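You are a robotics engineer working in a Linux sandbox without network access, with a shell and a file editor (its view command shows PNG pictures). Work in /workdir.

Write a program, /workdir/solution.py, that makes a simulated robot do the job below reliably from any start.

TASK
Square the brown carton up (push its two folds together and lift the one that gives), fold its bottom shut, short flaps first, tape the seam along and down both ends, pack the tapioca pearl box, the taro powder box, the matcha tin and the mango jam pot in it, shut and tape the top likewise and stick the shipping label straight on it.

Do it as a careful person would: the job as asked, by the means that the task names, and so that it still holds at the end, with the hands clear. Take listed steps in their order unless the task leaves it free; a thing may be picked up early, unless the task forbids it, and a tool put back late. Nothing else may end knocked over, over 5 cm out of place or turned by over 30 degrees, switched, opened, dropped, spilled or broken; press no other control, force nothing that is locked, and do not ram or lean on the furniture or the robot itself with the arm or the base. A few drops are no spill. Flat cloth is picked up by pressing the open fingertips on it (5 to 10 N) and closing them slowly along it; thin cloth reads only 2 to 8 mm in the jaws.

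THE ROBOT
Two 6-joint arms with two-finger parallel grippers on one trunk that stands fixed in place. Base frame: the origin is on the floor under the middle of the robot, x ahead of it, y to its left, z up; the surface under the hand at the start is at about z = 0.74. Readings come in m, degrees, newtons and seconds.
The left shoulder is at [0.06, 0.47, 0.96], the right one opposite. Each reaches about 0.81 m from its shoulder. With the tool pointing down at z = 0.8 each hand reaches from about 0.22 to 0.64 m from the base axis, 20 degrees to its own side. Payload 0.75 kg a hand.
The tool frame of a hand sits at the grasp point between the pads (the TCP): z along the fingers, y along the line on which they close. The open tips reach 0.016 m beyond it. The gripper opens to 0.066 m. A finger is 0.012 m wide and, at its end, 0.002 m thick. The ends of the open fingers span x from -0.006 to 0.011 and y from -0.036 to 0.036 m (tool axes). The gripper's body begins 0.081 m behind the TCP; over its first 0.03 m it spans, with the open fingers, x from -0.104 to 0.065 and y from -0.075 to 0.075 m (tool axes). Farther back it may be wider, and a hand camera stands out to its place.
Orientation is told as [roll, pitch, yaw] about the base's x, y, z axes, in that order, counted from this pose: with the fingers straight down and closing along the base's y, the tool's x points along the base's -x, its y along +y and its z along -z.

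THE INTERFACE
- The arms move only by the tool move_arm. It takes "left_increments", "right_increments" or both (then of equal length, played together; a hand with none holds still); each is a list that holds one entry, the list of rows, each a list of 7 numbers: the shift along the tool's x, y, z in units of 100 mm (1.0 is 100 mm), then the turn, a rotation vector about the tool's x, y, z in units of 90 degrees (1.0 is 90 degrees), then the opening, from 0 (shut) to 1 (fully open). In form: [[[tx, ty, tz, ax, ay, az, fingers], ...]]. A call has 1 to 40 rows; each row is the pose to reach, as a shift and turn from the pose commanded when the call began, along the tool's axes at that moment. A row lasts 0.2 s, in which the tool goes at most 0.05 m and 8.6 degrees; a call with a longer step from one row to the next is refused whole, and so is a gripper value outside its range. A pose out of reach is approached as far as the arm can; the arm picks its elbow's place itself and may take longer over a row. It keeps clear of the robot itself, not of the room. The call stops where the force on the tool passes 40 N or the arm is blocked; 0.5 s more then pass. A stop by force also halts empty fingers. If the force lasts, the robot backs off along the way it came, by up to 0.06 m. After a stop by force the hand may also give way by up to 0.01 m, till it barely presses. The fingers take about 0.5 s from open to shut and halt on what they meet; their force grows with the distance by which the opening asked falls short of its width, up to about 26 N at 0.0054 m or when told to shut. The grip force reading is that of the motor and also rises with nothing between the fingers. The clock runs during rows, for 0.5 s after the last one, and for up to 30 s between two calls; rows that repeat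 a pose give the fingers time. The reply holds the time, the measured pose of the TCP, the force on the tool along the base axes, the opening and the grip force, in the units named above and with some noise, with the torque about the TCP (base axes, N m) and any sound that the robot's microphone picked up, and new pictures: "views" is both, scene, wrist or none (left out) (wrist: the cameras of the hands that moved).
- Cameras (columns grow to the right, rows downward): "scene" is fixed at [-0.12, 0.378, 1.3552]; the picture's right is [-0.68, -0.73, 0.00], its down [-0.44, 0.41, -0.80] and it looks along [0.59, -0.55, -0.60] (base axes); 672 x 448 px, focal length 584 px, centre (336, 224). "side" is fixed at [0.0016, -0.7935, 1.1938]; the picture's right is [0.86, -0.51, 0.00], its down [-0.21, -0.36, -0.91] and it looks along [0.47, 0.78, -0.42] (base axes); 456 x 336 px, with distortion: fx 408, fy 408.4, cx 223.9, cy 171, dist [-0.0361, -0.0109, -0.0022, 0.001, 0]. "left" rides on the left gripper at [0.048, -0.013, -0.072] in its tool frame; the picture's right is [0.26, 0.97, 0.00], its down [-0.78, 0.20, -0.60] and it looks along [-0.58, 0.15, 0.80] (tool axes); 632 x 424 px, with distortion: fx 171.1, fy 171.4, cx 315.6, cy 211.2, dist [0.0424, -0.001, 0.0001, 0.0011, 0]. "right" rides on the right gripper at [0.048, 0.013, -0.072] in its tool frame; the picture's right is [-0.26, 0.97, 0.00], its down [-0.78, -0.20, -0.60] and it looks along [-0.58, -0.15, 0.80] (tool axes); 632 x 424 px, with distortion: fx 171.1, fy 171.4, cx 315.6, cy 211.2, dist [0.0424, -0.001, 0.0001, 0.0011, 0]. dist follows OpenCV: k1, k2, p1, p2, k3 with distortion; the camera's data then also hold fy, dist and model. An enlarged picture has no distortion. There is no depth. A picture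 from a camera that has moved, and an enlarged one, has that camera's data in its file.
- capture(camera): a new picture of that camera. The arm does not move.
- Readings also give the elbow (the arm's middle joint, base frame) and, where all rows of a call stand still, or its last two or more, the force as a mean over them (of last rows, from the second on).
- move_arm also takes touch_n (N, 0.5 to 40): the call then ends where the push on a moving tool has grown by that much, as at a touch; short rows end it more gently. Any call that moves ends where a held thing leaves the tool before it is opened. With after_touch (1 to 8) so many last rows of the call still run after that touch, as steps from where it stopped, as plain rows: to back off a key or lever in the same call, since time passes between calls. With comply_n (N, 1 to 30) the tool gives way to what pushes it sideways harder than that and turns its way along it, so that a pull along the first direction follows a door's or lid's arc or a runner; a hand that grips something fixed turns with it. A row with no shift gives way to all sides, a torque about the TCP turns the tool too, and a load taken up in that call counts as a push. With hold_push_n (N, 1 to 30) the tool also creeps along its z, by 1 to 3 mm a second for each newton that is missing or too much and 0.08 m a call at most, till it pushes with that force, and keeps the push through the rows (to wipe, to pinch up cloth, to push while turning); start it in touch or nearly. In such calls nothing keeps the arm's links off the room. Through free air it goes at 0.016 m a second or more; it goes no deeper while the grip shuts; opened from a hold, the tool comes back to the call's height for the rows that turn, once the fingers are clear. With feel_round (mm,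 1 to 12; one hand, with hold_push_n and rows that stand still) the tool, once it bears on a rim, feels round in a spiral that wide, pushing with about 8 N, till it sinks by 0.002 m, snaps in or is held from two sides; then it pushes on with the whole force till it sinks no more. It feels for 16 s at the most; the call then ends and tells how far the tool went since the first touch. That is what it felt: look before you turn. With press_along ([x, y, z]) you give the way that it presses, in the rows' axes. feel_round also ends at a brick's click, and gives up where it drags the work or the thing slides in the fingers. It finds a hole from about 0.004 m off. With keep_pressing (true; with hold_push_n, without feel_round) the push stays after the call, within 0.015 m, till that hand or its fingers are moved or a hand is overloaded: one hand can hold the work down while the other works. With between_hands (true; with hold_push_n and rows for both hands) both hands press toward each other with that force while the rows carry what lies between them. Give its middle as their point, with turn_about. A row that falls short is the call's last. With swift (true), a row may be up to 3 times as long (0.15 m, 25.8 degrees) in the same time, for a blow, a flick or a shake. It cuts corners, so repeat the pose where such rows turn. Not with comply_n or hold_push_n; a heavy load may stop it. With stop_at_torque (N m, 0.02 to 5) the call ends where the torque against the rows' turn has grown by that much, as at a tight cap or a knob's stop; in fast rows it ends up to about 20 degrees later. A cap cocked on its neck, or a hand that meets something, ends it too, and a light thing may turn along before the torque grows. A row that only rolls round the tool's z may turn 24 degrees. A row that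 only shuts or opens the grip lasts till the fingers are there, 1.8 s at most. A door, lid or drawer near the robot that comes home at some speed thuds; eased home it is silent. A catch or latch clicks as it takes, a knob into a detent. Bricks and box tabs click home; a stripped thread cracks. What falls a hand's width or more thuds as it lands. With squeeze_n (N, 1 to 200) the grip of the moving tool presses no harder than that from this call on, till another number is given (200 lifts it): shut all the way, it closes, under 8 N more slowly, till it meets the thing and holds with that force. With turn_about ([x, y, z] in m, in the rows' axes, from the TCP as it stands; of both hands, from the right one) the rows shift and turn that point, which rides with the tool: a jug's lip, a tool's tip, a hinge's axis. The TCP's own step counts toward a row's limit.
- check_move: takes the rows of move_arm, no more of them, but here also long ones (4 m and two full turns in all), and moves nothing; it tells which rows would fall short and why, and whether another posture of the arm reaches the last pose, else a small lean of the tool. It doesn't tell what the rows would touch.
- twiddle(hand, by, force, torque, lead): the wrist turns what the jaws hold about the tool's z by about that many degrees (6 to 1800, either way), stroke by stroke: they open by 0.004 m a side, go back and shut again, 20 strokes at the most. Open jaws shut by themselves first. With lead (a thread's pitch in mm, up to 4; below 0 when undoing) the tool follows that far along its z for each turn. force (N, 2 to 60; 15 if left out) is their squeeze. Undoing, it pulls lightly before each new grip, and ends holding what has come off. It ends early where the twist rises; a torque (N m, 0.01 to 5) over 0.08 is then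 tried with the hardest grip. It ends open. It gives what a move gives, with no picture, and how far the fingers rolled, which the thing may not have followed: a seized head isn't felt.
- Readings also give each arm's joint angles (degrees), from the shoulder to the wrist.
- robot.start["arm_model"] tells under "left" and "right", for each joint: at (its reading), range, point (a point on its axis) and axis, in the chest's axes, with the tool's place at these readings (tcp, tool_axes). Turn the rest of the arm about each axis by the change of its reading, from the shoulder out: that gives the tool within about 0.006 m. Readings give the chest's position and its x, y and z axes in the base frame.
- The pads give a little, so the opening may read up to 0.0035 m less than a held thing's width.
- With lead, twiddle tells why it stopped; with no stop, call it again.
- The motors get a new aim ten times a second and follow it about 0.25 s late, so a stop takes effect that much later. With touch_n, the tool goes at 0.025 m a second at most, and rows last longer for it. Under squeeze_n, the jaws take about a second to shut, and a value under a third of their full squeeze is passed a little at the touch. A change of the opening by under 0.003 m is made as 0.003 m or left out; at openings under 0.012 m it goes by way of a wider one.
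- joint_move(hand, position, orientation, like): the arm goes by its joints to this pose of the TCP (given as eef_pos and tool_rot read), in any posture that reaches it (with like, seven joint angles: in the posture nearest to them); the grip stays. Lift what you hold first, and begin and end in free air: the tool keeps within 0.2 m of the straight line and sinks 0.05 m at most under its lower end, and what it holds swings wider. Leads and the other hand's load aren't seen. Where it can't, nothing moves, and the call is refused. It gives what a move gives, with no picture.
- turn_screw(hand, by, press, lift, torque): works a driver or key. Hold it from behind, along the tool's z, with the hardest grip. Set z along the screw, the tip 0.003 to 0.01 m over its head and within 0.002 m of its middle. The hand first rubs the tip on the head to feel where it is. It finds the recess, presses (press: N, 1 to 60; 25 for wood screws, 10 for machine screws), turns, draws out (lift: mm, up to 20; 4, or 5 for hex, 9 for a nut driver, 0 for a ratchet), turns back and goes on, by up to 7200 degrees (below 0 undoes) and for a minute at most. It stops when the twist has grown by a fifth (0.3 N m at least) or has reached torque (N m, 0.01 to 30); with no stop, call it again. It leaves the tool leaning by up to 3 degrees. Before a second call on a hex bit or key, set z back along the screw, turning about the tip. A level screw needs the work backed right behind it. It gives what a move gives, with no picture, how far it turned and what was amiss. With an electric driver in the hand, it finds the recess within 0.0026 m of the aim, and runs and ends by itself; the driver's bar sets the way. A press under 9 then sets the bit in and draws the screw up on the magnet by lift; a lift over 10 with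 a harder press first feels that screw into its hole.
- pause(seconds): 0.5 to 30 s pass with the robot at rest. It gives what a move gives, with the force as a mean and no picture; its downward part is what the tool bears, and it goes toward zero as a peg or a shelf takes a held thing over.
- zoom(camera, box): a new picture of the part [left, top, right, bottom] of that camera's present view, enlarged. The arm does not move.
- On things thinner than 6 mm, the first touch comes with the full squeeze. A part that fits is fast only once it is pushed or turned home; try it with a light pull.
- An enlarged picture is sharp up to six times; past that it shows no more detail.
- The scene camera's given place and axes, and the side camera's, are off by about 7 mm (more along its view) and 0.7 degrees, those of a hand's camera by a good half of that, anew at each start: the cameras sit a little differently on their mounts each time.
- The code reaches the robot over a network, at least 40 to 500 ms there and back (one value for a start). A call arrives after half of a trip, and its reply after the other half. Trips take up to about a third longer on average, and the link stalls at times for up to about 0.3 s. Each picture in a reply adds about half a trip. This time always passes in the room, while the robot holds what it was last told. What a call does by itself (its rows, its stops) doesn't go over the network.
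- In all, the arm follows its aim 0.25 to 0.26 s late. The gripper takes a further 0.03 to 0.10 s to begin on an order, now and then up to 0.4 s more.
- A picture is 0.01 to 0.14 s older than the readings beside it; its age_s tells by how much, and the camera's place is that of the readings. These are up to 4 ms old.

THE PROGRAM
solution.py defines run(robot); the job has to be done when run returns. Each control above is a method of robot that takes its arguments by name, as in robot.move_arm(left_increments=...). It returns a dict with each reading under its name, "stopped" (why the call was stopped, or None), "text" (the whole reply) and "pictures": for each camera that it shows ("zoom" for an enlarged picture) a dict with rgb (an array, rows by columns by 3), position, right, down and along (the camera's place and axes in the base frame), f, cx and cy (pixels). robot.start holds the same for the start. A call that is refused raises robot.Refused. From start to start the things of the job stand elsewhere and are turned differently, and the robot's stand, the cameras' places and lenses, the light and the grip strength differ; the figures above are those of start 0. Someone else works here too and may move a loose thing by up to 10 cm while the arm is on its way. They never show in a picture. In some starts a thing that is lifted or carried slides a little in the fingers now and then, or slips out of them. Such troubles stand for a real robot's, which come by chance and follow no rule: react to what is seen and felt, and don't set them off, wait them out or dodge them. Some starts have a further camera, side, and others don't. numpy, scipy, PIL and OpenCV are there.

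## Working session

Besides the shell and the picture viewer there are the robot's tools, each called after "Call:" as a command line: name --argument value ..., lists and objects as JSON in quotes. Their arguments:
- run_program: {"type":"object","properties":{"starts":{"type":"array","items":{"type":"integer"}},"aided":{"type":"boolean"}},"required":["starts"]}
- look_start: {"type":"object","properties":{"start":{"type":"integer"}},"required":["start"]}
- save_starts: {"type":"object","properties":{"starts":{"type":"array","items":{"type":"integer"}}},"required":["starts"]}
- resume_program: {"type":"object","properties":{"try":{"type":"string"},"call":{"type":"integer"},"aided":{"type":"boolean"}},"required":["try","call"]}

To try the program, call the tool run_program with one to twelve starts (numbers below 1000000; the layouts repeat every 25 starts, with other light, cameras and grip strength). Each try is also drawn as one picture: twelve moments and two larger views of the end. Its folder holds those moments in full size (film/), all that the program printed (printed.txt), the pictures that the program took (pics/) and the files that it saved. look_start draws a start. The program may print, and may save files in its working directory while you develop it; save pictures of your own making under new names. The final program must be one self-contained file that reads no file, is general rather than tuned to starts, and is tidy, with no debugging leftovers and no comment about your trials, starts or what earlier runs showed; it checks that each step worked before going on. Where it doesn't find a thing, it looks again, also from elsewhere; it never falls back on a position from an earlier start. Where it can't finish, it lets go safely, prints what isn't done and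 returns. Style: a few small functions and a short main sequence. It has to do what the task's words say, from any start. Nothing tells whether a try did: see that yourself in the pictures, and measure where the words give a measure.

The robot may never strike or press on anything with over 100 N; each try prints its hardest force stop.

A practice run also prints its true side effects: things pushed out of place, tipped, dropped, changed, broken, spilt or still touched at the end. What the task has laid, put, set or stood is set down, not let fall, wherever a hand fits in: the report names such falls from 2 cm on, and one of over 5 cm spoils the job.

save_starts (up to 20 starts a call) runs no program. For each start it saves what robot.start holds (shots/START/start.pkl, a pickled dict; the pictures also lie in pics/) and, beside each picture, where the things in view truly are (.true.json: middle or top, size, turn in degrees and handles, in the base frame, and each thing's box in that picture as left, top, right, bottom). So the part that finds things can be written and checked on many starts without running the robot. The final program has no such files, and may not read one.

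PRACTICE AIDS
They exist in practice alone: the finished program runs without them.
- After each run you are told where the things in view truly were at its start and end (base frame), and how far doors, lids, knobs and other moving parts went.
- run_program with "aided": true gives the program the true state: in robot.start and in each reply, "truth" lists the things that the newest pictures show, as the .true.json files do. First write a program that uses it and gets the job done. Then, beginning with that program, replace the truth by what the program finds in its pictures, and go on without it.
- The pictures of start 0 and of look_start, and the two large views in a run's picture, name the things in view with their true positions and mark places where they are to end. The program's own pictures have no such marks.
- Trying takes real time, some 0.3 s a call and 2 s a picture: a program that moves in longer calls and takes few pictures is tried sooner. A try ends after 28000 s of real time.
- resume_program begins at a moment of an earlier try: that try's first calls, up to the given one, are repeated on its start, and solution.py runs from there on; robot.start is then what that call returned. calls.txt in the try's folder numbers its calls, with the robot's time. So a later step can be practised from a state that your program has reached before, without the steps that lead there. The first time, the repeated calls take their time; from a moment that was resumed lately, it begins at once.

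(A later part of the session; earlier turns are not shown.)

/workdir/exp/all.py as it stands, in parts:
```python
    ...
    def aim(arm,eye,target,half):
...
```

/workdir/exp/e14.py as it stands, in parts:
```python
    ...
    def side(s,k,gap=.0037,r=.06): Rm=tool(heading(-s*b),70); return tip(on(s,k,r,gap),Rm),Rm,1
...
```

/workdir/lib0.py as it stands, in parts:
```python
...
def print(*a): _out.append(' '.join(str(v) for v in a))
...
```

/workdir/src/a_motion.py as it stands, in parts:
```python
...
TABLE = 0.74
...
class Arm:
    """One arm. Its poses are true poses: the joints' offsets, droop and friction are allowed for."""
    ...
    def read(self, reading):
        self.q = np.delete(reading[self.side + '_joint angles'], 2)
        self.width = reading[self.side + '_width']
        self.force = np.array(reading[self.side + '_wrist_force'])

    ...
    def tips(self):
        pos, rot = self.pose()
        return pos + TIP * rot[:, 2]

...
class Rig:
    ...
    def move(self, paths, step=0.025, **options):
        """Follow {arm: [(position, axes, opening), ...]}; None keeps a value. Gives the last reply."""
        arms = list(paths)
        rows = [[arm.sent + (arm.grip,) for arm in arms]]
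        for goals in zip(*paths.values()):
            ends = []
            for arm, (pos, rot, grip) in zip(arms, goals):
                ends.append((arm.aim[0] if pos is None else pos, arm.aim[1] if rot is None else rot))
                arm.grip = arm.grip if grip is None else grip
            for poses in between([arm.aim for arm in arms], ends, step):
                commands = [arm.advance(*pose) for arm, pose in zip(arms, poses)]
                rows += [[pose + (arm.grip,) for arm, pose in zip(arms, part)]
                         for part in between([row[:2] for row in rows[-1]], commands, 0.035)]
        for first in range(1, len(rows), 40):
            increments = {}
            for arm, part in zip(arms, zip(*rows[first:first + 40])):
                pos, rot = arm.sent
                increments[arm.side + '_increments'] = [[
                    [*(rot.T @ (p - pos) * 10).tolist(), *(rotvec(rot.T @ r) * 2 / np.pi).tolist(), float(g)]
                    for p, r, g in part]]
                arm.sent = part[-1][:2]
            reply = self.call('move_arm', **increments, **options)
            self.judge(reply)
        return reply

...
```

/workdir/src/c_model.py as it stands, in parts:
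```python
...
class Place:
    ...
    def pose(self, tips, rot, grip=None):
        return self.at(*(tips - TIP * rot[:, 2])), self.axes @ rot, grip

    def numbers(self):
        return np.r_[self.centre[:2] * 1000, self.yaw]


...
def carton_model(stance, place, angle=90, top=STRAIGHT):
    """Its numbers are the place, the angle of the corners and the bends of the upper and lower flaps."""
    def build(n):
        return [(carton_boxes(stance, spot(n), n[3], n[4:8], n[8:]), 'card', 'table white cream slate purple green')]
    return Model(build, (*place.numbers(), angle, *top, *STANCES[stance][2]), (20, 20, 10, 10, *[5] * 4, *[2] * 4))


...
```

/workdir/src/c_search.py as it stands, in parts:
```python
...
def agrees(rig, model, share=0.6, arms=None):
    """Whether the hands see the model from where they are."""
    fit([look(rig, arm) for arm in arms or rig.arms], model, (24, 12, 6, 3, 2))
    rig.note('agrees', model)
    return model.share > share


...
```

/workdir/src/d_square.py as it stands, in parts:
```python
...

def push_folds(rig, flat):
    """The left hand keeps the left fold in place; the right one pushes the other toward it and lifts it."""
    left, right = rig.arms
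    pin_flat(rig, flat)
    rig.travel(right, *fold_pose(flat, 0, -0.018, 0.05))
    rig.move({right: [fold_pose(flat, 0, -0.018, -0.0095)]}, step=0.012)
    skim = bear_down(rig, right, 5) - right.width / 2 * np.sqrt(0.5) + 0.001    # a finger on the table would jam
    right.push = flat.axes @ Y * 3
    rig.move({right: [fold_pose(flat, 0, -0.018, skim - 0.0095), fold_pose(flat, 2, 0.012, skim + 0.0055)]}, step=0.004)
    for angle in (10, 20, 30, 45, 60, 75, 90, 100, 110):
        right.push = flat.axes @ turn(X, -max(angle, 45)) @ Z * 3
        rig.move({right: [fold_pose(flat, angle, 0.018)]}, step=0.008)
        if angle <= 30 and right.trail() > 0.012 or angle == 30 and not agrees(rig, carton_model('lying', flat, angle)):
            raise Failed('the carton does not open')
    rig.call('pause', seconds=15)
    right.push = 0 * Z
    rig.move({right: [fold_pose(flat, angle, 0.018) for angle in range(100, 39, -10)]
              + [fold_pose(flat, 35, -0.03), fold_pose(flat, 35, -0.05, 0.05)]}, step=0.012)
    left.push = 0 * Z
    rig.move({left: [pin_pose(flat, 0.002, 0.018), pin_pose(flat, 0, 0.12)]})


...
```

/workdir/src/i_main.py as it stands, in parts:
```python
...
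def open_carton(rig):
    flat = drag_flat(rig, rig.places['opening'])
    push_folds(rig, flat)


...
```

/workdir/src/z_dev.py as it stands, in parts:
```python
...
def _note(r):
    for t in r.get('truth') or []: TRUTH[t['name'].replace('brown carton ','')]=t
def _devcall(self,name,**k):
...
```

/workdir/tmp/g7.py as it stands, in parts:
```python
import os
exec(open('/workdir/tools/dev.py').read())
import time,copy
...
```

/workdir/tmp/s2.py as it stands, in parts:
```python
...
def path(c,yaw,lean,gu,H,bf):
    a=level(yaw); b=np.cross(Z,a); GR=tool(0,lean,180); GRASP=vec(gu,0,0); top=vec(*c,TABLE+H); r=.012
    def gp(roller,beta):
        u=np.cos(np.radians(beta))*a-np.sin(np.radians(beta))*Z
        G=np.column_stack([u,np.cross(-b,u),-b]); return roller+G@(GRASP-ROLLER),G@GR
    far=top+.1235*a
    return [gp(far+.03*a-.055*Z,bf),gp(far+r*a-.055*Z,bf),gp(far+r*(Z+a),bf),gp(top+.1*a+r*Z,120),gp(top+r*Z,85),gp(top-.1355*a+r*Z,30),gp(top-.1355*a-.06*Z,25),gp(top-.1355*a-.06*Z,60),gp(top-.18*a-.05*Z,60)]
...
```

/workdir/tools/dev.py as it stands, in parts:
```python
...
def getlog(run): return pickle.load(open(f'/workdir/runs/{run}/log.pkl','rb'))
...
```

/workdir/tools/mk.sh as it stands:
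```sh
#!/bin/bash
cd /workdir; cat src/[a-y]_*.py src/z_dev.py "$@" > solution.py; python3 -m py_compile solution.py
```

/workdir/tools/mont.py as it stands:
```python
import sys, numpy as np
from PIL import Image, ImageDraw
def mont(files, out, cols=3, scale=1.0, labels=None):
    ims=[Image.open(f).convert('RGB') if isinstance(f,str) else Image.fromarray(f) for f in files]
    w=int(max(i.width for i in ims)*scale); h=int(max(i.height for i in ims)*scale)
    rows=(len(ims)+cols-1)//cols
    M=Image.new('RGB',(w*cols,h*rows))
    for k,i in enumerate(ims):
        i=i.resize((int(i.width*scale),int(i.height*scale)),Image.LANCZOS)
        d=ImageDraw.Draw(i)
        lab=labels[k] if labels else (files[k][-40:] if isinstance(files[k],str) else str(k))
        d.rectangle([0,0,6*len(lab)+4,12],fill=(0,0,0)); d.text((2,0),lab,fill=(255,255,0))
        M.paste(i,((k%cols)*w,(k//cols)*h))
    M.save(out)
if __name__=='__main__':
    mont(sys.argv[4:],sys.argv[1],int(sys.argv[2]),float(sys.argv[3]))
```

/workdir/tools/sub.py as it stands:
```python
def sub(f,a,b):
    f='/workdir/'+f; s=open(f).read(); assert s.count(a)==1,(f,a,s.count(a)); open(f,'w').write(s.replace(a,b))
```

```bash
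cd /workdir && cp -r src old/src_v8 && for d in runs/118_*; do echo "== $d"; grep -n "RETRY\|STOP\|FAIL\|REFUSED\|agrees\|thud\|snap" $d/out.txt | cut -c1-170 | grep -v "TEXT heard: snap$" | tail -12; done
```

```text
== runs/118_start1
17:[104] agrees [ 456.7 -222.6  -23.6   29.3   -0.5    0.9    1.1   -1.1   -0.1   -0.4   -0.8    0. ] share 0.88
96:[615] agrees [612.2 150.9 -33.1] share 0.20
98:[637] agrees [ 372.1 -120.3  -37.9] share 0.80
== runs/118_start11
17:[104] agrees [ 463.8 -212.6  -23.5   29.5    0.3   -0.6    0.2    0.     0.5   -0.5    0.1    0. ] share 0.72
56:[370] RETRY Failed('the taro powder box is not in the fingers')
63:[436] RETRY Failed('the taro powder box is not where it was')
111:[750] agrees [595.5 180.7   9. ] share 0.19
113:[772] agrees [ 375.4 -120.2  -39.4] share 0.90
== runs/118_start15
23:[134] agrees [ 455.4 -222.6  -24.1   30.3   -3.7    0.1    1.3   -0.6   -0.8   -0.9   -1.8    0. ] share 0.81
93:[615] TEXT heard: rip, snap, rip
103:[650] agrees [596.7  72.3  10. ] share 0.18
105:[672] agrees [ 369.8 -122.1  -39.3] share 0.78
== runs/118_start17
17:[104] agrees [ 454.8 -220.8  -22.8   29.3    0.    -0.5    0.3   -1.7    0.4   -0.4    0.     0. ] share 0.85
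87:[614] TEXT heard: rip, snap, rip
97:[649] agrees [669.6 153.2  24.3] share 0.23
99:[671] agrees [ 366.6 -128.9  -38.2] share 0.91
== runs/118_start20
17:[104] agrees [ 455.6 -221.6  -23.3   29.2    0.4   -0.5    1.4    0.1    0.3   -0.6   -0.3    0. ] share 0.93
87:[576] TEXT heard: rip, snap, rip
97:[611] agrees [672.2 114.8   9.3] share 0.20
99:[633] agrees [ 373.7 -119.8  -44. ] share 0.76
== runs/118_start22
20:[119] agrees [ 460.  -222.1  -23.7   29.3   -0.4   -0.3    0.6    0.     0.4   -1.4   -1.1    0. ] share 0.84
90:[616] TEXT heard: rip, snap, rip
100:[651] agrees [615.8  42.9 -17.7] share 0.21
102:[673] agrees [ 378.8 -119.4  -38.7] share 0.88
== runs/118_start24
24:[139] agrees [ 459.3 -224.   -23.3   29.8   -1.2    0.     0.9   -2.5    0.    -0.4   -0.2    0. ] share 0.85
41:[272] STOP stopped in row 7 (right hand): the held thing left the tool; the commanded pose is now the measured one < attempt seal attempt take_gun move
42:[272] RETRY Failed('an arm was stopped')
105:[668] agrees [621.   49.   -1.3] share 0.20
107:[690] agrees [ 375.1 -113.   -43.1] share 0.80
== runs/118_start3
17:[104] agrees [ 457.4 -218.   -23.7   29.2   -2.1   -0.7    1.2   -0.2   -0.1   -1.8   -1.2    0. ] share 0.79
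58:[380] STOP stopped in row 4 (right hand): the held thing left the tool; the commanded pose is now the measured one < pack fetch pick go move
59:[380] RETRY Failed('an arm was stopped')
95:[631] TEXT heard: rip, snap, rip
105:[666] agrees [623.9 159.1   0.1] share 0.21
107:[688] agrees [ 372.  -122.8  -42. ] share 0.91
== runs/118_start310
17:[104] agrees [ 459.1 -223.8  -23.7   29.8   -2.6    2.5    1.1   -2.2   -0.4   -1.    -1.3    0. ] share 0.91
63:[407] RETRY Failed('the matcha tin is not where it was')
94:[648] TEXT heard: rip, snap, rip
104:[683] agrees [671.9 202.2  -5.9] share 0.15
106:[705] agrees [ 377.5 -117.8  -42.2] share 0.82
== runs/118_start6
17:[104] agrees [ 464.3 -216.2  -22.3    6.9    0.9    0.     2.7    0.     0.     0.     0.9    0. ] share 0.60
18:[104] RETRY Failed('the carton does not open')
27:[205] agrees [ 458.3 -220.1  -23.2   29.3    3.     0.     1.3    0.     0.9    0.1   -0.3    0. ] share 0.88
97:[683] TEXT heard: rip, snap, rip
107:[718] agrees [683.9 100.5 -23.1] share 0.18
109:[740] agrees [ 376.2 -112.2  -42.8] share 0.82
== runs/118_start7
20:[119] agrees [ 454.5 -220.5  -23.2   29.6   -1.5    0.8    1.4   -0.7   -0.2   -0.9   -1.2    0. ] share 0.84
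37:[255] STOP stopped in row 10 (right hand): the held thing left the tool; the commanded pose is now the measured one < attempt seal attempt take_gun move
38:[255] RETRY Failed('an arm was stopped')
57:[387] RETRY Failed('the tapioca pearl box is not in the fingers')
113:[723] agrees [634.   45.7 -20.3] share 0.20
115:[745] agrees [ 370.3 -121.3  -40.8] share 0.85
== runs/118_start9
17:[104] agrees [ 457.5 -222.4  -23.6   29.7    0.    -0.     0.9   -0.2    0.5   -0.6   -0.4    0. ] share 0.89
48:[336] RETRY Failed('the tapioca pearl box is not where it was')
92:[627] TEXT heard: rip, snap, rip
102:[662] agrees [575.9 156.9  -0.5] share 0.21
104:[684] agrees [ 373.3 -122.6  -39.2] share 0.74
```

```bash
cd /workdir && sed -n 1,32p runs/118_start6/out.txt | cut -c1-200; python3 - <<'E'
import pickle,sys,types,numpy as np
sys.path.insert(0,'tools')
exec(open('tools/dev.py').read()) if False else None
E
cat tools/dev.py | head -30; ls runs/118_start6/pics | sed -n 1,60p | tr '\n' ' '
```

```text
== 0 survey at call 0
[54] flat [421.7 -98.9  -0.3] share 0.94
[54] tapioc 342 205 72 sh 0.71 e -1 -3 -1  
[54] taro p 400 310 163 sh 0.75 e 2 -2 -1  
[54] matcha 544 239 0 sh 0.89 e 1 -5 0  
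[54] mango  461 103 0 sh 0.75 e -1 -3 0  
[54] label 665 113 -23 sh 0.76 e -1 -6 -1  
[54] tape g 384 -511 16 sh 0.73 e -5 -2 0  
== 1 make_room at call 54
[57] tape g 384 -511 15 sh 0.73 e -5 -3 -1  
[64] tape g 371 -646 1 sh 0.62 e -6 -3 0  
[64] goal [ 450. -220.  -24.]
== 2 open_carton at call 64
[70] carton 422 -98 0 sh 0.99 e -2 -2 0  
[81] carton 453 -222 -24 sh 0.97 e -3 -3 0  
[91] in [ 5.6 -1.3  2. ] 2.8
[104] agrees [ 464.3 -216.2  -22.3    6.9    0.9    0.     2.7    0.     0.     0.     0.9    0. ] share 0.60
[104] RETRY Failed('the carton does not open')
[165] round tape gun [ 371.6 -645.5    0.7] share 0.84
[165] round tapioca pearl box [342.3 204.8  72.1] share 0.65
[165] round taro powder box [400.5 309.9 163.9] share 0.67
[165] round matcha tin [544.4 239.5  -0. ] share 0.83
[165] round mango jam pot [461.1 103.4  -0. ] share 0.75
[171] carton 460 -205 -23 sh 0.98 e -3 -4 0  
[182] carton 450 -220 -24 sh 0.97 e -3 -3 0  
[192] in [ 5.6 -0.9  2.9] 1.8
[205] agrees [ 458.3 -220.1  -23.2   29.3    3.     0.     1.3    0.     0.9    0.1   -0.3    0. ] share 0.88
== 3 stand_sleeve at call 214
[220] carton 456 -213 -23 51 sh 0.96 e -2 -2 0 rw=51 
== 4 square_up at call 228
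[234] carton 361 -148 -39 62 sh 0.97 e -2 -3 -1 rw=62 
[261] carton 343 -161 -38 90 sh 0.96 e -3 -2 0  
import sys,glob,pickle,json
src=''.join(open(f).read() for f in sorted(glob.glob('/workdir/src/[a-y]_*.py')))
exec(compile(src,'src','exec'))
np.set_printoptions(precision=3, suppress=True, linewidth=200)
def getlog(run): return pickle.load(open(f'/workdir/runs/{run}/log.pkl','rb'))
def loadpic(f):
    c=json.load(open(f.replace('.png','.json')))
    for k in('position','right','down','along'): c[k]=np.array(c[k])
    c['rgb']=cv2.imread(f)[...,::-1].copy(); return c
import types
_m=sys.modules['devplace']=types.ModuleType('devplace'); _m.Place=Place
def marks(run): return pickle.load(open(f'/workdir/runs/{run}/marks.pkl','rb'))
def mkrig(run,k):
    arms,rest,truth=[m for m in marks(run) if m[0]==k][0][2]
    rig=Rig.__new__(Rig); rig.__dict__.update(rest); rig.truth=truth; rig.note=print
    for s in arms: a=Arm.__new__(Arm); a.__dict__.update(arms[s]); setattr(rig,s,a)
    rig.arms=rig.left,rig.right; return rig
KO=np.array([(-.005,0,-.161,.051),(-.099,0,-.11,.031),(0,.027,-.019,.044),(0,-.027,-.019,.044),(0,.032,-.079,.057),(0,-.032,-.079,.057)])
def ko(pos,rot):
    p=pos+KO[:,:3]@rot.T; o=np.stack([p[:,0]-.167,p[:,2]-.823],-1)
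    return np.linalg.norm(np.maximum(o,0),axis=-1)+np.minimum(o.max(-1),0)-KO[:,3]
000_left.json 000_left.png 000_right.json 000_right.png 000_scene.json 000_scene.png 000_side.json 000_side.png 006_left.json 006_left.png 010_left.json 010_left.png 016_left.json 016_left.png 020_left.json 020_left.png 024_left.json 024_left.png 028_left.json 028_left.png 033_left.json 033_left.png 038_left.json 038_left.png 043_right.json 043_right.png 047_right.json 047_right.png 051_right.json 051_right.png 055_right.json 055_right.png 059_right.json 059_right.png 063_right.json 063_right.png 067_right.json 067_right.png 071_right.json 071_right.png 077_right.json 077_right.png 085_right.json 085_right.png 090_left.json 090_left.png 092_right.json 092_right.png 103_left.json 103_left.png 105_right.json 105_right.png 129_left.json 129_left.png 131_right.json 131_right.png 142_left.json 142_left.png 145_left.json 145_left.png 
```

```bash
cd /workdir && cat > tmp/open_log.py <<'E'
exec(open('/workdir/tools/dev.py').read())
import re
for run in sys.argv[1:]:
    L=getlog(run); print(run)
    for e in L:
        s=[f for f,_ in e['site']]
        if 'push_folds' in s and e['name']=='move_arm' and e['n']<110:
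            a=e['arms']; T={t['name'].replace('brown carton ',''):t for t in e['reply'].get('truth') or []}
            out=[]
            for side in('left','right'):
                A=Arm.__new__(Arm); A.__dict__.update(a[side]); p,R=A.pose(); out.append(f"{side[0]} {np.round((p-A.aim[0])*1e3,1)} tipz {1e3*(A.tips()[2]-TABLE):.1f} F {np.round(A.force,0)}")
            print(e['n'],s[-3:], *out)
E
python3 tmp/open_log.py 118_start6 118_start1 | cut -c1-210
```

```text
118_start6
82 ['pin_flat', 'travel', 'move'] l [-1.5 -0.3 -1.7] tipz 68.2 F [-2.  5.  1.] r [0.4 0.6 3.2] tipz 307.7 F [ 0. -0. -1.]
83 ['press_flat', 'travel', 'move'] l [-1.3 -1.4 -1.3] tipz 68.7 F [-1.  4.  1.] r [ 1.5  0.4 -1.4] tipz 58.6 F [-3. -1.  1.]
84 ['pin_flat', 'press_flat', 'move'] l [-1.1 -1.9 -0.7] tipz 69.3 F [-2.  4.  1.] r [-0.1 -0.6  2.1] tipz 13.1 F [-3. -1. 14.]
85 ['press_flat', 'bear_down', 'move'] l [-1.1 -1.9 -0.7] tipz 69.3 F [-1.  3.  1.] r [-0.3 -0.9  1.8] tipz 12.8 F [-2. -1. 28.]
86 ['push_folds', 'pin_flat', 'move'] l [-0.2 -0.9  0.7] tipz 1.7 F [-1.  4.  2.] r [-0.  -0.8  1.8] tipz 12.8 F [-1.  0. 27.]
87 ['pin_flat', 'bear_down', 'move'] l [-0.1 -2.4  1.7] tipz 2.8 F [-2.  3. 11.] r [-0.  -0.8  1.8] tipz 12.8 F [-0.  0. 26.]
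88 ['push_folds', 'pin_flat', 'move'] l [-1.4  0.6 -1.2] tipz 10.6 F [-2.  5.  2.] r [ 0.  -1.   2.1] tipz 13.1 F [ 0.  0. 29.]
89 ['push_folds', 'pin_flat', 'move'] l [-3.8  0.1 -2.7] tipz 7.3 F [-4.  6.  3.] r [ 0.3 -0.9  2.1] tipz 13.1 F [ 1.  1. 26.]
90 ['push_folds', 'pin_flat', 'move'] l [-2.8 -1.1  0.9] tipz 5.7 F [-8. 11. 10.] r [ 0.6 -0.7  2.1] tipz 13.1 F [ 1.  0. 26.]
91 ['push_folds', 'pin_flat', 'move'] l [-1.9 -0.6 -0.1] tipz 4.8 F [-9. 12. 17.] r [-0.  -1.   1.8] tipz 12.8 F [ 1.  1. 25.]
92 ['pin_flat', 'go', 'move'] l [-1.7 -0.5  0.2] tipz 5.0 F [-9. 11. 20.] r [-0.  -1.   1.8] tipz 12.8 F [ 1.  0. 26.]
93 ['pin_flat', 'lift_off', 'move'] l [-1.4 -1.1  0.4] tipz 5.2 F [-6.  8. 19.] r [ 1.5 -0.7 -1.4] tipz 59.6 F [-1. -0. -3.]
94 ['push_folds', 'travel', 'move'] l [-1.4 -1.3 -0.1] tipz 4.7 F [-7.  7. 19.] r [-0.4  0.3  0.9] tipz 86.9 F [ 2. -2. -3.]
95 ['open_carton', 'push_folds', 'move'] l [-1.4 -1.3 -0.1] tipz 4.7 F [-5.  3. 17.] r [-0.8 -0.6 -1.4] tipz 25.1 F [-5.  1.  7.]
96 ['push_folds', 'bear_down', 'move'] l [-1.2 -1.8  0.5] tipz 5.4 F [-4.  4. 16.] r [-0.8 -1.1 -1.9] tipz 24.6 F [-7. -0. 14.]
97 ['open_carton', 'push_folds', 'move'] l [-0.1 -1.3  0.5] tipz 5.4 F [-5.  4. 17.] r [ 1.2 -6.1  1.2] tipz 30.4 F [-0. -8. -3.]
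98 ['open_carton', 'push_folds', 'move'] l [ 0.9 -0.8  0.5] tipz 5.4 F [-6.  6. 18.] r [  3.1 -10.8   1.6] tipz 41.8 F [  2. -10.  -4.]
99 ['open_carton', 'push_folds', 'move'] l [4.1 0.5 0. ] tipz 4.9 F [-3.  3. 16.] r [-0.1  3.9  2.3] tipz 71.7 F [ 2. -0. -4.]
100 ['open_carton', 'push_folds', 'move'] l [4.1 0.5 0. ] tipz 4.9 F [-5.  4. 18.] r [-1.8  3.5  1.2] tipz 97.8 F [ 2. -1. -3.]
118_start1
82 ['pin_flat', 'travel', 'move'] l [-0.4 -0.  -1.2] tipz 68.8 F [-2.  5.  0.] r [-1.5  1.   3.6] tipz 308.1 F [ 1.  0. -0.]
83 ['press_flat', 'travel', 'move'] l [ 0.2 -1.2 -0.5] tipz 69.6 F [-2.  4.  1.] r [-0.3 -1.5 -2.2] tipz 57.8 F [-3. -2.  1.]
84 ['pin_flat', 'press_flat', 'move'] l [ 0.4 -1.7  0.2] tipz 70.2 F [-1.  5.  2.] r [-0.8 -1.7  0.3] tipz 11.3 F [-2. -2.  8.]
85 ['press_flat', 'bear_down', 'move'] l [ 0.4 -1.7  0.2] tipz 70.2 F [-1.  4.  1.] r [-0.7 -1.7 -0.4] tipz 10.6 F [-0. -0. 20.]
86 ['push_folds', 'pin_flat', 'move'] l [-1.1 -1.4  1.5] tipz 2.5 F [-2.  5.  2.] r [-0.7 -1.7 -0.4] tipz 10.6 F [-0.  0. 22.]
87 ['pin_flat', 'bear_down', 'move'] l [-0.7 -1.7  1.3] tipz 2.3 F [-4. 12. 16.] r [-0.4 -1.6 -0.4] tipz 10.6 F [ 0. -2. 22.]
88 ['push_folds', 'pin_flat', 'move'] l [-1.4 -0.5  0. ] tipz 11.4 F [-0.  3.  2.] r [-0.8 -1.8 -0. ] tipz 11.0 F [-1.  0. 25.]
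89 ['push_folds', 'pin_flat', 'move'] l [-6.5 -1.  -2.2] tipz 6.0 F [-5.  8.  3.] r [-0.8 -1.8 -0. ] tipz 11.0 F [ 1.  0. 23.]
90 ['push_folds', 'pin_flat', 'move'] l [-5.9 -1.8  1.3] tipz 5.6 F [-8. 10.  8.] r [-1.1 -1.9 -0.7] tipz 10.3 F [ 2. -1. 22.]
91 ['push_folds', 'pin_flat', 'move'] l [-5.1 -1.5  0.6] tipz 4.9 F [-9. 13. 16.] r [-0.7 -2.7 -0.7] tipz 10.3 F [ 2.  0. 21.]
92 ['pin_flat', 'go', 'move'] l [-4.9 -1.7  0.2] tipz 4.5 F [-8.  7. 18.] r [-0.7 -2.7 -0.7] tipz 10.3 F [ 1. -1. 21.]
93 ['pin_flat', 'lift_off', 'move'] l [-4.4 -1.8  0.6] tipz 5.0 F [-6.  2. 16.] r [-0.4 -1.8 -1.1] tipz 59.9 F [-0. -0. -2.]
94 ['push_folds', 'travel', 'move'] l [-4.4 -1.8  0.6] tipz 5.0 F [-5.  3. 15.] r [-1.1  0.9 -0.7] tipz 85.3 F [ 3. -2. -2.]
95 ['open_carton', 'push_folds', 'move'] l [-4.4 -1.8  0.6] tipz 5.0 F [-4.  3. 16.] r [-2.4 -1.2 -2. ] tipz 24.5 F [-0.  0.  2.]
96 ['push_folds', 'bear_down', 'move'] l [-4.4 -1.8  0.6] tipz 5.0 F [-4.  1. 15.] r [-2.5 -1.9 -3.6] tipz 22.9 F [-1.  1.  4.]
97 ['open_carton', 'push_folds', 'move'] l [-4.3 -1.9  0.8] tipz 5.1 F [-4.  2. 15.] r [-2.2 -2.7 -3.6] tipz 23.5 F [ 2. -6. -5.]
98 ['open_carton', 'push_folds', 'move'] l [-3.3 -1.4  0.8] tipz 5.1 F [-4.  2. 14.] r [ 0.1 -1.6  0. ] tipz 40.3 F [ 2. -4. -5.]
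99 ['open_carton', 'push_folds', 'move'] l [-3.3 -1.4  0.8] tipz 5.1 F [-4.  2. 16.] r [-0.8 -1.4 -0.4] tipz 68.9 F [ 2. -3. -5.]
100 ['open_carton', 'push_folds', 'move'] l [-2.2 -0.9  0.8] tipz 5.1 F [-4.  2. 15.] r [-1.4 -0.2  0.4] tipz 97.0 F [ 1. -2. -4.]
105 ['open_carton', 'push_folds', 'move'] l [-2.4 -1.2  0.8] tipz 5.2 F [-2. -1. 14.] r [-1.6  0.9  0.6] tipz 133.1 F [ 0. -1. -6.]
106 ['open_carton', 'push_folds', 'move'] l [-2.2 -1.7  1.5] tipz 5.8 F [-2. -1. 14.] r [-0.8 -0.1 -0.5] tipz 157.1 F [ 1. -2. -4.]
107 ['open_carton', 'push_folds', 'move'] l [-2.2 -1.7  1.5] tipz 5.8 F [-2. -1. 15.] r [-0.9  0.3 -0.2] tipz 173.5 F [-0. -2. -5.]
108 ['open_carton', 'push_folds', 'move'] l [-2.3 -1.4  0.3] tipz 4.7 F [-2. -0. 14.] r [-0.8  1.  -3.1] tipz 176.8 F [-3. -3.  1.]
109 ['open_carton', 'push_folds', 'move'] l [-2.3 -1.4  0.3] tipz 4.7 F [-3.  0. 14.] r [-1.6  1.3 -3.2] tipz 174.9 F [-4. -2.  1.]
```

```bash
cd /workdir && python3 tools/mont.py tmp/m.png 2 1 runs/118_start6/pics/142_left.png runs/118_start6/pics/145_left.png $(ls runs/118_start6/pics/1[2-4]*_right.png | head -2) && ls runs/118_start6/pics/1[0-6]*.png | tr '\n' ' '; sed -n 100,108p runs/118_start6/calls.txt | cut -c1-160
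```

```text
runs/118_start6/pics/103_left.png runs/118_start6/pics/105_right.png runs/118_start6/pics/129_left.png runs/118_start6/pics/131_right.png runs/118_start6/pics/142_left.png runs/118_start6/pics/145_left.png runs/118_start6/pics/150_left.png runs/118_start6/pics/153_left.png runs/118_start6/pics/157_left.png runs/118_start6/pics/160_left.png runs/118_start6/pics/165_left.png runs/118_start6/pics/168_left.png 100 242.9 s move_arm
101 244.2 s pause
102 244.5 s capture
103 246.0 s pause
104 246.4 s capture
105 247.6 s move_arm
106 249.2 s move_arm
107 251.0 s move_arm
108 252.4 s move_arm
```

```bash
cd /workdir && python3 - <<'E'
import sys; sys.path.insert(0,'tools')
from sub import sub
sub('src/d_square.py','''def push_folds(rig, flat):''','''def has_risen(rig, flat, angle):
    model = carton_model('lying', flat, angle)
    return agrees(rig, model) and model.numbers[3] > angle - 10


def push_folds(rig, flat):''')
sub('src/d_square.py',"angle == 30 and not agrees(rig, carton_model('lying', flat, angle)):","angle == 30 and not has_risen(rig, flat, angle):")
E
grep -h "RETRY" runs/10[4-9]_*/out.txt runs/11[0-8]_*/out.txt 2>/dev/null | sed 's/^\[[0-9]*\] //' | sort | uniq -c | sort -rn | head -30; grep -h "Trying" runs/108_*/printed.txt; grep -h "agrees" runs/1[01][0-9]_*/out.txt | awk 'NF>12' | sed 's/[][]/ /g' | awk '{print $6, $NF}' | sort -n | awk 'NR<6||NR%12==0'
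```

```text
     34 RETRY Failed('the tape gun is not to be seen')
     13 RETRY Failed('an arm was stopped')
      8 RETRY Failed('a pose is out of reach')
      7 RETRY an arm was stopped
      4 RETRY Failed('something is in the way of the hand at the mango jam pot on its side')
      3 RETRY the tape gun is not to be seen
      3 RETRY Failed('the matcha tin is not in the carton')
      3 RETRY Failed('the mango jam pot is not in the carton')
      2 RETRY something is in the way of the hand at the tape gun
      2 RETRY Failed('the taro powder box is not where it was')
      2 RETRY Failed('the tapioca pearl box on its end is not where it was')
      2 RETRY Failed('the tapioca pearl box is not in the fingers')
      2 RETRY Failed('the tape gun is not where it was')
      2 RETRY Failed('the carton does not open')
      2 RETRY Failed('something is in the way of the hand at the gun on edge')
      1 RETRY the tapioca pearl box is not where it was
      1 RETRY the tape gun is not at its place
      1 RETRY Failed('the taro powder box is out of reach')
      1 RETRY Failed('the taro powder box is not in the fingers')
      1 RETRY Failed('the tapioca pearl box is not where it was')
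      1 RETRY Failed('the tape gun is not in the fingers')
      1 RETRY Failed('the matcha tin on its side is not to be seen')
      1 RETRY Failed('the matcha tin is not where it was')
      1 RETRY Failed('the matcha tin is not in the fingers')
      1 RETRY Failed('the mango jam pot is not where it was')
Trying again: the matcha tin is not where it was.
Trying again: an arm was stopped.
Trying again: the tapioca pearl box is not where it was.
Trying again: the tapioca pearl box is not where it was.
Trying again: an arm was stopped.
Trying again: the taro powder box is not in the fingers.
Trying again: an arm was stopped.
6.9 0.60
21.8 0.55
28.5 0.93
28.6 0.88
28.7 0.94
29.1 0.94
29.3 0.94
29.6 0.71
29.8 0.83
30. 0.70
```

```bash
cd /workdir && tools/mk.sh exp/drop_goods.py
```

```text
(no output)
```

Call:
run_program --starts '[1,9,3,16]' --aided true

```text
start 1: the program ran to its end; ended at 1051 s after 440 calls; force stops 0; side effects: parcel matcha on the floor; parcel matcha was dropped, not set down; parcel taro was dropped, not set down; taro powder box was let fall 7 cm into its place; mango jam pot was let fall 5 cm into its place; picture: runs/119_start1/film.png
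truly, at the start (base frame, m): brown carton middle [0.435, -0.125, 0.742], turned -62.0 degrees; tapioca pearl box middle [0.321, 0.245, 0.76], turned -9.0 degrees; brown carton inside top [0.395, -0.146, 0.828], turned -62.0 degrees; taro powder box middle [0.352, 0.101, 0.758], turned 67.0 degrees; matcha tin middle [0.465, 0.144, 0.76], turned 144.0 degrees; mango jam pot middle [0.601, 0.278, 0.76], turned 63.0 degrees; shipping label middle [0.59, 0.153, 0.815], turned -123.0 degrees; label feeder middle [0.611, 0.139, 0.777], turned -123.0 degrees; brown carton left bottom flap middle [0.339, -0.136, 0.749], turned to 0.0 degrees (shut 90.0, open 0.0); brown carton front bottom flap middle [0.352, -0.169, 0.742], turned to 0.0 degrees (shut 90.0, open 0.0); brown carton left wall middle [0.418, -0.094, 0.749], turned to 2.0 degrees (shut 90.0, open 0.0); brown carton left top flap middle [0.498, -0.051, 0.749], turned to 0.0 degrees (shut 90.0, open 0.0); brown carton front top flap middle [0.518, -0.08, 0.742], turned to 0.0 degrees (shut 90.0, open 0.0); brown carton back bottom flap middle [0.432, -0.319, 0.752], turned to 0.0 degrees (shut 90.0, open 0.0); brown carton back wall middle [0.515, -0.274, 0.752], turned to 178.0 degrees (shut 90.0, open 0.0); brown carton right bottom flap middle [0.452, -0.348, 0.745], turned to -0.0 degrees (shut 90.0, open 0.0)
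truly, at the end (base frame, m): brown carton middle [0.435, -0.125, 0.742], turned -62.0 degrees; tapioca pearl box middle [0.332, 0.212, 0.76], turned -150.0 degrees; brown carton inside top [0.395, -0.146, 0.828], turned -62.0 degrees; taro powder box middle [0.413, 0.234, 0.758], turned -65.0 degrees; matcha tin middle [-0.361, 0.636, 0.027], turned 119.0 degrees; mango jam pot middle [0.445, 0.134, 0.76], turned -162.0 degrees; shipping label middle [0.59, 0.153, 0.815], turned -123.0 degrees; brown carton back bottom flap middle [0.432, -0.319, 0.752], turned to 0.0 degrees (shut 90.0, open 0.0); brown carton right bottom flap middle [0.452, -0.348, 0.745], turned to -0.0 degrees (shut 90.0, open 0.0); red tape gun middle [0.512, -0.507, 0.769], turned 26.0 degrees; brown carton back wall middle [0.515, -0.274, 0.752], turned to 178.0 degrees (shut 90.0, open 0.0); label feeder middle [0.611, 0.139, 0.777], turned -123.0 degrees; brown carton front bottom flap middle [0.352, -0.169, 0.742], turned to 0.0 degrees (shut 90.0, open 0.0); brown carton left bottom flap middle [0.339, -0.136, 0.749], turned to 0.0 degrees (shut 90.0, open 0.0); brown carton back top flap middle [0.597, -0.23, 0.752], turned to 0.0 degrees (shut 90.0, open 0.0)
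truly, parts that move: brown carton left bottom flap turns from 90 (shut) to 0 (open) degrees: 0 at the start, 0 to 0 on the way, 0 at the end; brown carton front bottom flap turns from 90 (shut) to 0 (open) degrees: 0 at the start, 0 to 0 on the way, 0 at the end; brown carton left wall turns from 90 (shut) to 0 (open) degrees: 2 at the start, 2 to 2 on the way, 2 at the end; brown carton left top flap turns from 90 (shut) to 0 (open) degrees: 0 at the start, 0 to 0 on the way, 0 at the end; brown carton front top flap turns from 90 (shut) to 0 (open) degrees: 0 at the start, 0 to 0 on the way, 0 at the end; brown carton back bottom flap turns from 90 (shut) to 0 (open) degrees: 0 at the start, 0 to 0 on the way, 0 at the end; brown carton back wall turns from 90 (shut) to 0 (open) degrees: 178 at the start, 178 to 178 on the way, 178 at the end; brown carton right bottom flap turns from 90 (shut) to 0 (open) degrees: -0 at the start, -0 to -0 on the way, -0 at the end

start 9: the program ran to its end; ended at 1114 s after 425 calls; force stops 0; side effects: parcel matcha was dropped, not set down; parcel jam was dropped, not set down; tapioca pearl box was let fall 4 cm into its place; matcha tin was let fall 8 cm into its place; mango jam pot was let fall 9 cm into its place; picture: runs/119_start9/film.png
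truly, at the start (base frame, m): brown carton middle [0.39, -0.105, 0.742], turned -90.0 degrees; tapioca pearl box middle [0.25, 0.088, 0.76], turned -162.0 degrees; brown carton inside top [0.345, -0.105, 0.828], turned -90.0 degrees; taro powder box middle [0.399, 0.269, 0.758], turned 6.0 degrees; matcha tin middle [0.445, 0.09, 0.76], turned -90.0 degrees; mango jam pot middle [0.379, 0.181, 0.76], turned -120.0 degrees; shipping label middle [0.555, 0.14, 0.815], turned -90.0 degrees; brown carton left bottom flap middle [0.3, -0.07, 0.749], turned to 0.0 degrees (shut 90.0, open 0.0); brown carton front bottom flap middle [0.296, -0.105, 0.742], turned to 0.0 degrees (shut 90.0, open 0.0); brown carton left wall middle [0.39, -0.07, 0.749], turned to 2.0 degrees (shut 90.0, open 0.0); label feeder middle [0.581, 0.14, 0.777], turned -90.0 degrees; brown carton back bottom flap middle [0.296, -0.275, 0.752], turned to 0.0 degrees (shut 90.0, open 0.0); brown carton left top flap middle [0.48, -0.07, 0.749], turned to 0.0 degrees (shut 90.0, open 0.0); brown carton back wall middle [0.39, -0.275, 0.752], turned to 178.0 degrees (shut 90.0, open 0.0); brown carton front top flap middle [0.484, -0.105, 0.742], turned to 0.0 degrees (shut 90.0, open 0.0); brown carton right bottom flap middle [0.3, -0.31, 0.745], turned to -0.0 degrees (shut 90.0, open 0.0)
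truly, at the end (base frame, m): brown carton middle [0.39, -0.105, 0.742], turned -90.0 degrees; tapioca pearl box middle [0.461, 0.058, 0.764], turned 111.0 degrees; brown carton inside top [0.346, -0.105, 0.828], turned -90.0 degrees; taro powder box middle [0.352, 0.342, 0.758], turned 7.0 degrees; matcha tin middle [0.502, 0.193, 0.76], turned -93.0 degrees; mango jam pot middle [0.447, 0.134, 0.76], turned -55.0 degrees; shipping label middle [0.555, 0.14, 0.815], turned -90.0 degrees; red tape gun middle [0.414, -0.516, 0.769], turned 10.0 degrees; brown carton right wall middle [0.39, -0.311, 0.745], turned to 2.0 degrees (shut 90.0, open 0.0); brown carton right bottom flap middle [0.3, -0.31, 0.745], turned to -0.0 degrees (shut 90.0, open 0.0); brown carton back wall middle [0.39, -0.275, 0.752], turned to 178.0 degrees (shut 90.0, open 0.0); brown carton back bottom flap middle [0.296, -0.275, 0.752], turned to 0.0 degrees (shut 90.0, open 0.0); brown carton right top flap middle [0.48, -0.31, 0.745], turned to -0.0 degrees (shut 90.0, open 0.0); brown carton back top flap middle [0.484, -0.275, 0.752], turned to 0.0 degrees (shut 90.0, open 0.0); label feeder middle [0.581, 0.14, 0.777], turned -90.0 degrees; brown carton left wall middle [0.39, -0.07, 0.749], turned to 2.0 degrees (shut 90.0, open 0.0)
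truly, parts that move: brown carton left bottom flap turns from 90 (shut) to 0 (open) degrees: 0 at the start, 0 to 0 on the way, 0 at the end; brown carton front bottom flap turns from 90 (shut) to 0 (open) degrees: 0 at the start, 0 to 0 on the way, 0 at the end; brown carton left wall turns from 90 (shut) to 0 (open) degrees: 2 at the start, 2 to 2 on the way, 2 at the end; brown carton back bottom flap turns from 90 (shut) to 0 (open) degrees: 0 at the start, 0 to 0 on the way, 0 at the end; brown carton left top flap turns from 90 (shut) to 0 (open) degrees: 0 at the start, 0 to 0.3 on the way, 0.3 at the end; brown carton back wall turns from 90 (shut) to 0 (open) degrees: 178 at the start, 178 to 178 on the way, 178 at the end; brown carton front top flap turns from 90 (shut) to 0 (open) degrees: 0 at the start, 0 to 0 on the way, 0 at the end; brown carton right bottom flap turns from 90 (shut) to 0 (open) degrees: -0 at the start, -0 to -0 on the way, -0 at the end

start 3: the program ran to its end; ended at 1636 s after 694 calls; force stops 0; side effects: parcel pearls was dropped, not set down; tapioca pearl box was let fall 6 cm into its place; picture: runs/119_start3/film.png
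truly, at the start (base frame, m): brown carton middle [0.44, -0.105, 0.742], turned -90.0 degrees; tapioca pearl box middle [0.311, 0.12, 0.76], turned -105.0 degrees; brown carton inside top [0.395, -0.105, 0.828], turned -90.0 degrees; taro powder box middle [0.411, 0.244, 0.758], turned 79.0 degrees; matcha tin middle [0.443, 0.141, 0.76], turned 53.0 degrees; mango jam pot middle [0.523, 0.271, 0.76], turned 62.0 degrees; shipping label middle [0.605, 0.14, 0.815], turned -90.0 degrees; label feeder middle [0.631, 0.14, 0.777], turned -90.0 degrees; brown carton left bottom flap middle [0.35, -0.07, 0.749], turned to 0.0 degrees (shut 90.0, open 0.0); brown carton front bottom flap middle [0.346, -0.105, 0.742], turned to 0.0 degrees (shut 90.0, open 0.0); brown carton left wall middle [0.44, -0.07, 0.749], turned to 2.0 degrees (shut 90.0, open 0.0); brown carton back bottom flap middle [0.346, -0.275, 0.752], turned to 0.0 degrees (shut 90.0, open 0.0); brown carton right bottom flap middle [0.35, -0.31, 0.745], turned to -0.0 degrees (shut 90.0, open 0.0); brown carton back wall middle [0.44, -0.275, 0.752], turned to 178.0 degrees (shut 90.0, open 0.0); brown carton left top flap middle [0.53, -0.07, 0.749], turned to 0.0 degrees (shut 90.0, open 0.0); brown carton front top flap middle [0.534, -0.105, 0.742], turned to 0.0 degrees (shut 90.0, open 0.0)
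truly, at the end (base frame, m): brown carton middle [0.44, -0.105, 0.742], turned -90.0 degrees; tapioca pearl box middle [0.371, 0.093, 0.76], turned -1.0 degrees; brown carton inside top [0.395, -0.105, 0.828], turned -90.0 degrees; taro powder box middle [0.334, 0.208, 0.758], turned 59.0 degrees; matcha tin middle [0.348, 0.352, 0.76], turned 7.0 degrees; mango jam pot middle [0.433, 0.354, 0.761], turned -40.0 degrees; shipping label middle [0.605, 0.14, 0.815], turned -90.0 degrees; red tape gun middle [0.464, -0.516, 0.769], turned 10.0 degrees; brown carton right bottom flap middle [0.35, -0.31, 0.745], turned to -0.0 degrees (shut 90.0, open 0.0); brown carton left bottom flap middle [0.35, -0.07, 0.749], turned to 0.0 degrees (shut 90.0, open 0.0); brown carton back bottom flap middle [0.346, -0.275, 0.752], turned to 0.0 degrees (shut 90.0, open 0.0); brown carton right wall middle [0.44, -0.31, 0.745], turned to 2.0 degrees (shut 90.0, open 0.0); brown carton back wall middle [0.44, -0.275, 0.752], turned to 178.0 degrees (shut 90.0, open 0.0); brown carton left wall middle [0.44, -0.07, 0.749], turned to 2.0 degrees (shut 90.0, open 0.0); brown carton front bottom flap middle [0.346, -0.105, 0.742], turned to 0.0 degrees (shut 90.0, open 0.0); brown carton right top flap middle [0.53, -0.31, 0.745], turned to -0.0 degrees (shut 90.0, open 0.0)
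truly, parts that move: brown carton left bottom flap turns from 90 (shut) to 0 (open) degrees: 0 at the start, 0 to 0 on the way, 0 at the end; brown carton front bottom flap turns from 90 (shut) to 0 (open) degrees: 0 at the start, 0 to 0 on the way, 0 at the end; brown carton left wall turns from 90 (shut) to 0 (open) degrees: 2 at the start, 2 to 2 on the way, 2 at the end; brown carton back bottom flap turns from 90 (shut) to 0 (open) degrees: 0 at the start, 0 to 0 on the way, 0 at the end; brown carton right bottom flap turns from 90 (shut) to 0 (open) degrees: -0 at the start, -0 to -0 on the way, -0 at the end; brown carton back wall turns from 90 (shut) to 0 (open) degrees: 178 at the start, 178 to 178 on the way, 178 at the end; brown carton left top flap turns from 90 (shut) to 0 (open) degrees: 0 at the start, 0 to 0.3 on the way, 0.3 at the end; brown carton front top flap turns from 90 (shut) to 0 (open) degrees: 0 at the start, 0 to 0 on the way, -0 at the end
Trying again: the mango jam pot is not to be seen.
Trying again: an arm was stopped.

start 16: the program ran to its end; ended at 1302 s after 518 calls; force stops 0; side effects: none; picture: runs/119_start16/film.png
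truly, at the start (base frame, m): brown carton middle [0.44, -0.105, 0.742], turned -90.0 degrees; tapioca pearl box middle [0.352, 0.228, 0.76], turned 178.0 degrees; brown carton inside top [0.395, -0.105, 0.828], turned -90.0 degrees; taro powder box middle [0.408, 0.086, 0.758], turned -107.0 degrees; matcha tin middle [0.305, 0.124, 0.76], turned 27.0 degrees; mango jam pot middle [0.485, 0.246, 0.76], turned -111.0 degrees; shipping label middle [0.605, 0.14, 0.815], turned -90.0 degrees; brown carton left bottom flap middle [0.35, -0.07, 0.749], turned to 0.0 degrees (shut 90.0, open 0.0); brown carton front bottom flap middle [0.346, -0.105, 0.742], turned to 0.0 degrees (shut 90.0, open 0.0); brown carton left wall middle [0.44, -0.07, 0.749], turned to 2.0 degrees (shut 90.0, open 0.0); brown carton back bottom flap middle [0.346, -0.275, 0.752], turned to 0.0 degrees (shut 90.0, open 0.0); brown carton back wall middle [0.44, -0.275, 0.752], turned to 178.0 degrees (shut 90.0, open 0.0); brown carton left top flap middle [0.53, -0.07, 0.749], turned to 0.0 degrees (shut 90.0, open 0.0); brown carton front top flap middle [0.534, -0.105, 0.742], turned to 0.0 degrees (shut 90.0, open 0.0); brown carton back top flap middle [0.534, -0.275, 0.752], turned to 0.0 degrees (shut 90.0, open 0.0)
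truly, at the end (base frame, m): brown carton middle [0.44, -0.105, 0.742], turned -90.0 degrees; tapioca pearl box middle [0.352, 0.229, 0.76], turned 178.0 degrees; brown carton inside top [0.395, -0.105, 0.828], turned -90.0 degrees; taro powder box middle [0.434, 0.313, 0.758], turned -90.0 degrees; matcha tin middle [0.332, 0.355, 0.761], turned 60.0 degrees; mango jam pot middle [0.383, 0.109, 0.761], turned -29.0 degrees; shipping label middle [0.605, 0.14, 0.815], turned -90.0 degrees; brown carton left bottom flap middle [0.35, -0.07, 0.749], turned to 0.0 degrees (shut 90.0, open 0.0); brown carton left wall middle [0.44, -0.07, 0.749], turned to 2.0 degrees (shut 90.0, open 0.0); brown carton front bottom flap middle [0.346, -0.105, 0.742], turned to 0.0 degrees (shut 90.0, open 0.0); brown carton left top flap middle [0.53, -0.07, 0.749], turned to 0.0 degrees (shut 90.0, open 0.0); label feeder middle [0.631, 0.14, 0.777], turned -90.0 degrees; brown carton front top flap middle [0.534, -0.105, 0.742], turned to 0.0 degrees (shut 90.0, open 0.0); red tape gun middle [0.464, -0.516, 0.769], turned 10.0 degrees; brown carton right bottom flap middle [0.35, -0.31, 0.745], turned to -0.0 degrees (shut 90.0, open 0.0); brown carton back bottom flap middle [0.346, -0.275, 0.752], turned to 0.0 degrees (shut 90.0, open 0.0)
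truly, parts that move: brown carton left bottom flap turns from 90 (shut) to 0 (open) degrees: 0 at the start, 0 to 0 on the way, 0 at the end; brown carton front bottom flap turns from 90 (shut) to 0 (open) degrees: 0 at the start, 0 to 0 on the way, 0 at the end; brown carton left wall turns from 90 (shut) to 0 (open) degrees: 2 at the start, 2 to 2 on the way, 2 at the end; brown carton back bottom flap turns from 90 (shut) to 0 (open) degrees: 0 at the start, 0 to 0 on the way, 0 at the end; brown carton back wall turns from 90 (shut) to 0 (open) degrees: 178 at the start, 178 to 178 on the way, 178 at the end; brown carton left top flap turns from 90 (shut) to 0 (open) degrees: 0 at the start, 0 to 0 on the way, 0 at the end; brown carton front top flap turns from 90 (shut) to 0 (open) degrees: 0 at the start, 0 to 0 on the way, 0 at the end; brown carton back top flap turns from 90 (shut) to 0 (open) degrees: 0 at the start, 0 to 0 on the way, 0 at the end
```

```bash
cd /workdir; for d in runs/119_*; do echo "== $d"; grep "NOTE\|RETRY\|FAIL\|STOP" $d/out.txt | cut -c1-170; done
```

```text
== runs/119_start1
NOTE matcha tin on its side [0.48, 0.224, 0.767] yaw -20.0 tilt 88 | OK [ 481.  222. -106.]
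NOTE   -> matcha tin [0.331, 0.361, 0.761] yaw 30.0 tilt 0
NOTE tapioca pearl box on its end [0.491, 0.221, 0.787] yaw -72.0 tilt 90 | OK [492. 220. 116.]
NOTE   -> tapioca pearl box [0.332, 0.212, 0.76] yaw -150.0 tilt 0
NOTE mango jam pot [0.445, 0.134, 0.76] yaw -162.0 tilt 0 | OK [446. 134.   0.]
NOTE taro powder box [0.413, 0.234, 0.758] yaw -65.0 tilt 0 | OK [414. 233. 115.]
NOTE matcha tin on its side [-0.361, 0.636, 0.027] yaw 119.0 tilt 88 | WRONG [] 
== runs/119_start16
NOTE matcha tin [0.38, 0.175, 0.76] yaw -165.0 tilt 0 | OK [376. 176.  -0.]
NOTE mango jam pot [0.445, 0.139, 0.76] yaw -62.0 tilt 0 | OK [442. 141.  -0.]
NOTE taro powder box on its end [0.462, 0.238, 0.782] yaw -81.0 tilt 90 | OK [459. 240. 127.]
NOTE   -> taro powder box [0.434, 0.313, 0.758] yaw -90.0 tilt 0
NOTE matcha tin on its lid [0.256, 0.099, 0.76] yaw 96.0 tilt 180 | OK [253. 100.   0.]
NOTE   -> matcha tin [0.332, 0.355, 0.761] yaw 60.0 tilt 0
NOTE mango jam pot on its side [0.443, 0.116, 0.767] yaw -117.0 tilt 88 | OK [440. 118. -28.]
NOTE   -> mango jam pot [0.383, 0.109, 0.761] yaw -29.0 tilt 0
== runs/119_start3
NOTE matcha tin [0.456, 0.085, 0.76] yaw -23.0 tilt 0 | OK [456.  90.  -0.]
NOTE tapioca pearl box [0.371, 0.093, 0.76] yaw -1.0 tilt 0 | OK [371.  97.  -1.]
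NOTE mango jam pot on its side [0.547, 0.082, 0.767] yaw 97.0 tilt 88 | OK [548.  88.  18.]
[317] RETRY Failed('the mango jam pot is not to be seen')
NOTE   -> mango jam pot [0.433, 0.354, 0.761] yaw -40.0 tilt 0
NOTE taro powder box on its end [0.386, 0.267, 0.782] yaw -166.0 tilt 90 | OK [384. 273.  15.]
NOTE   -> taro powder box [0.334, 0.209, 0.759] yaw 59.0 tilt 179
NOTE matcha tin [0.456, 0.085, 0.76] yaw -23.0 tilt 0 | WRONG ['matcha tin on its lid'] [372. 274.   0.]
[615] STOP stopped in row 4 (left hand): the held thing left the tool; the commanded pose is now the measured one < bring_in_reach shift pick go move
[615] RETRY Failed('an arm was stopped')
[688] RETRY Failed('the matcha tin on its lid is not where it was')
FAIL Failed('the matcha tin on its lid is not where it was') <lambda>:2032 > set_upright:1389 > bring_in_reach:1382 > shift:1369 > pick:1344 > confirm:830
== runs/119_start9
NOTE matcha tin on its side [0.594, 0.433, 0.767] yaw 62.0 tilt 88 | OK [594. 439. -27.]
NOTE   -> matcha tin [0.278, 0.207, 0.761] yaw -154.0 tilt 0
NOTE tapioca pearl box on its side [0.461, 0.06, 0.764] yaw 112.0 tilt 4 | WRONG ['tapioca pearl box'] [462.  65. 112.]
NOTE mango jam pot [0.447, 0.134, 0.76] yaw -55.0 tilt 0 | OK [448. 139.  -0.]
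NOTE drop failed the taro powder box is not in the fingers
NOTE taro powder box [0.352, 0.342, 0.758] yaw 7.0 tilt 0 | OK [352. 347.   8.]
NOTE matcha tin [0.502, 0.193, 0.76] yaw -93.0 tilt 0 | OK [503. 198.   0.]
```

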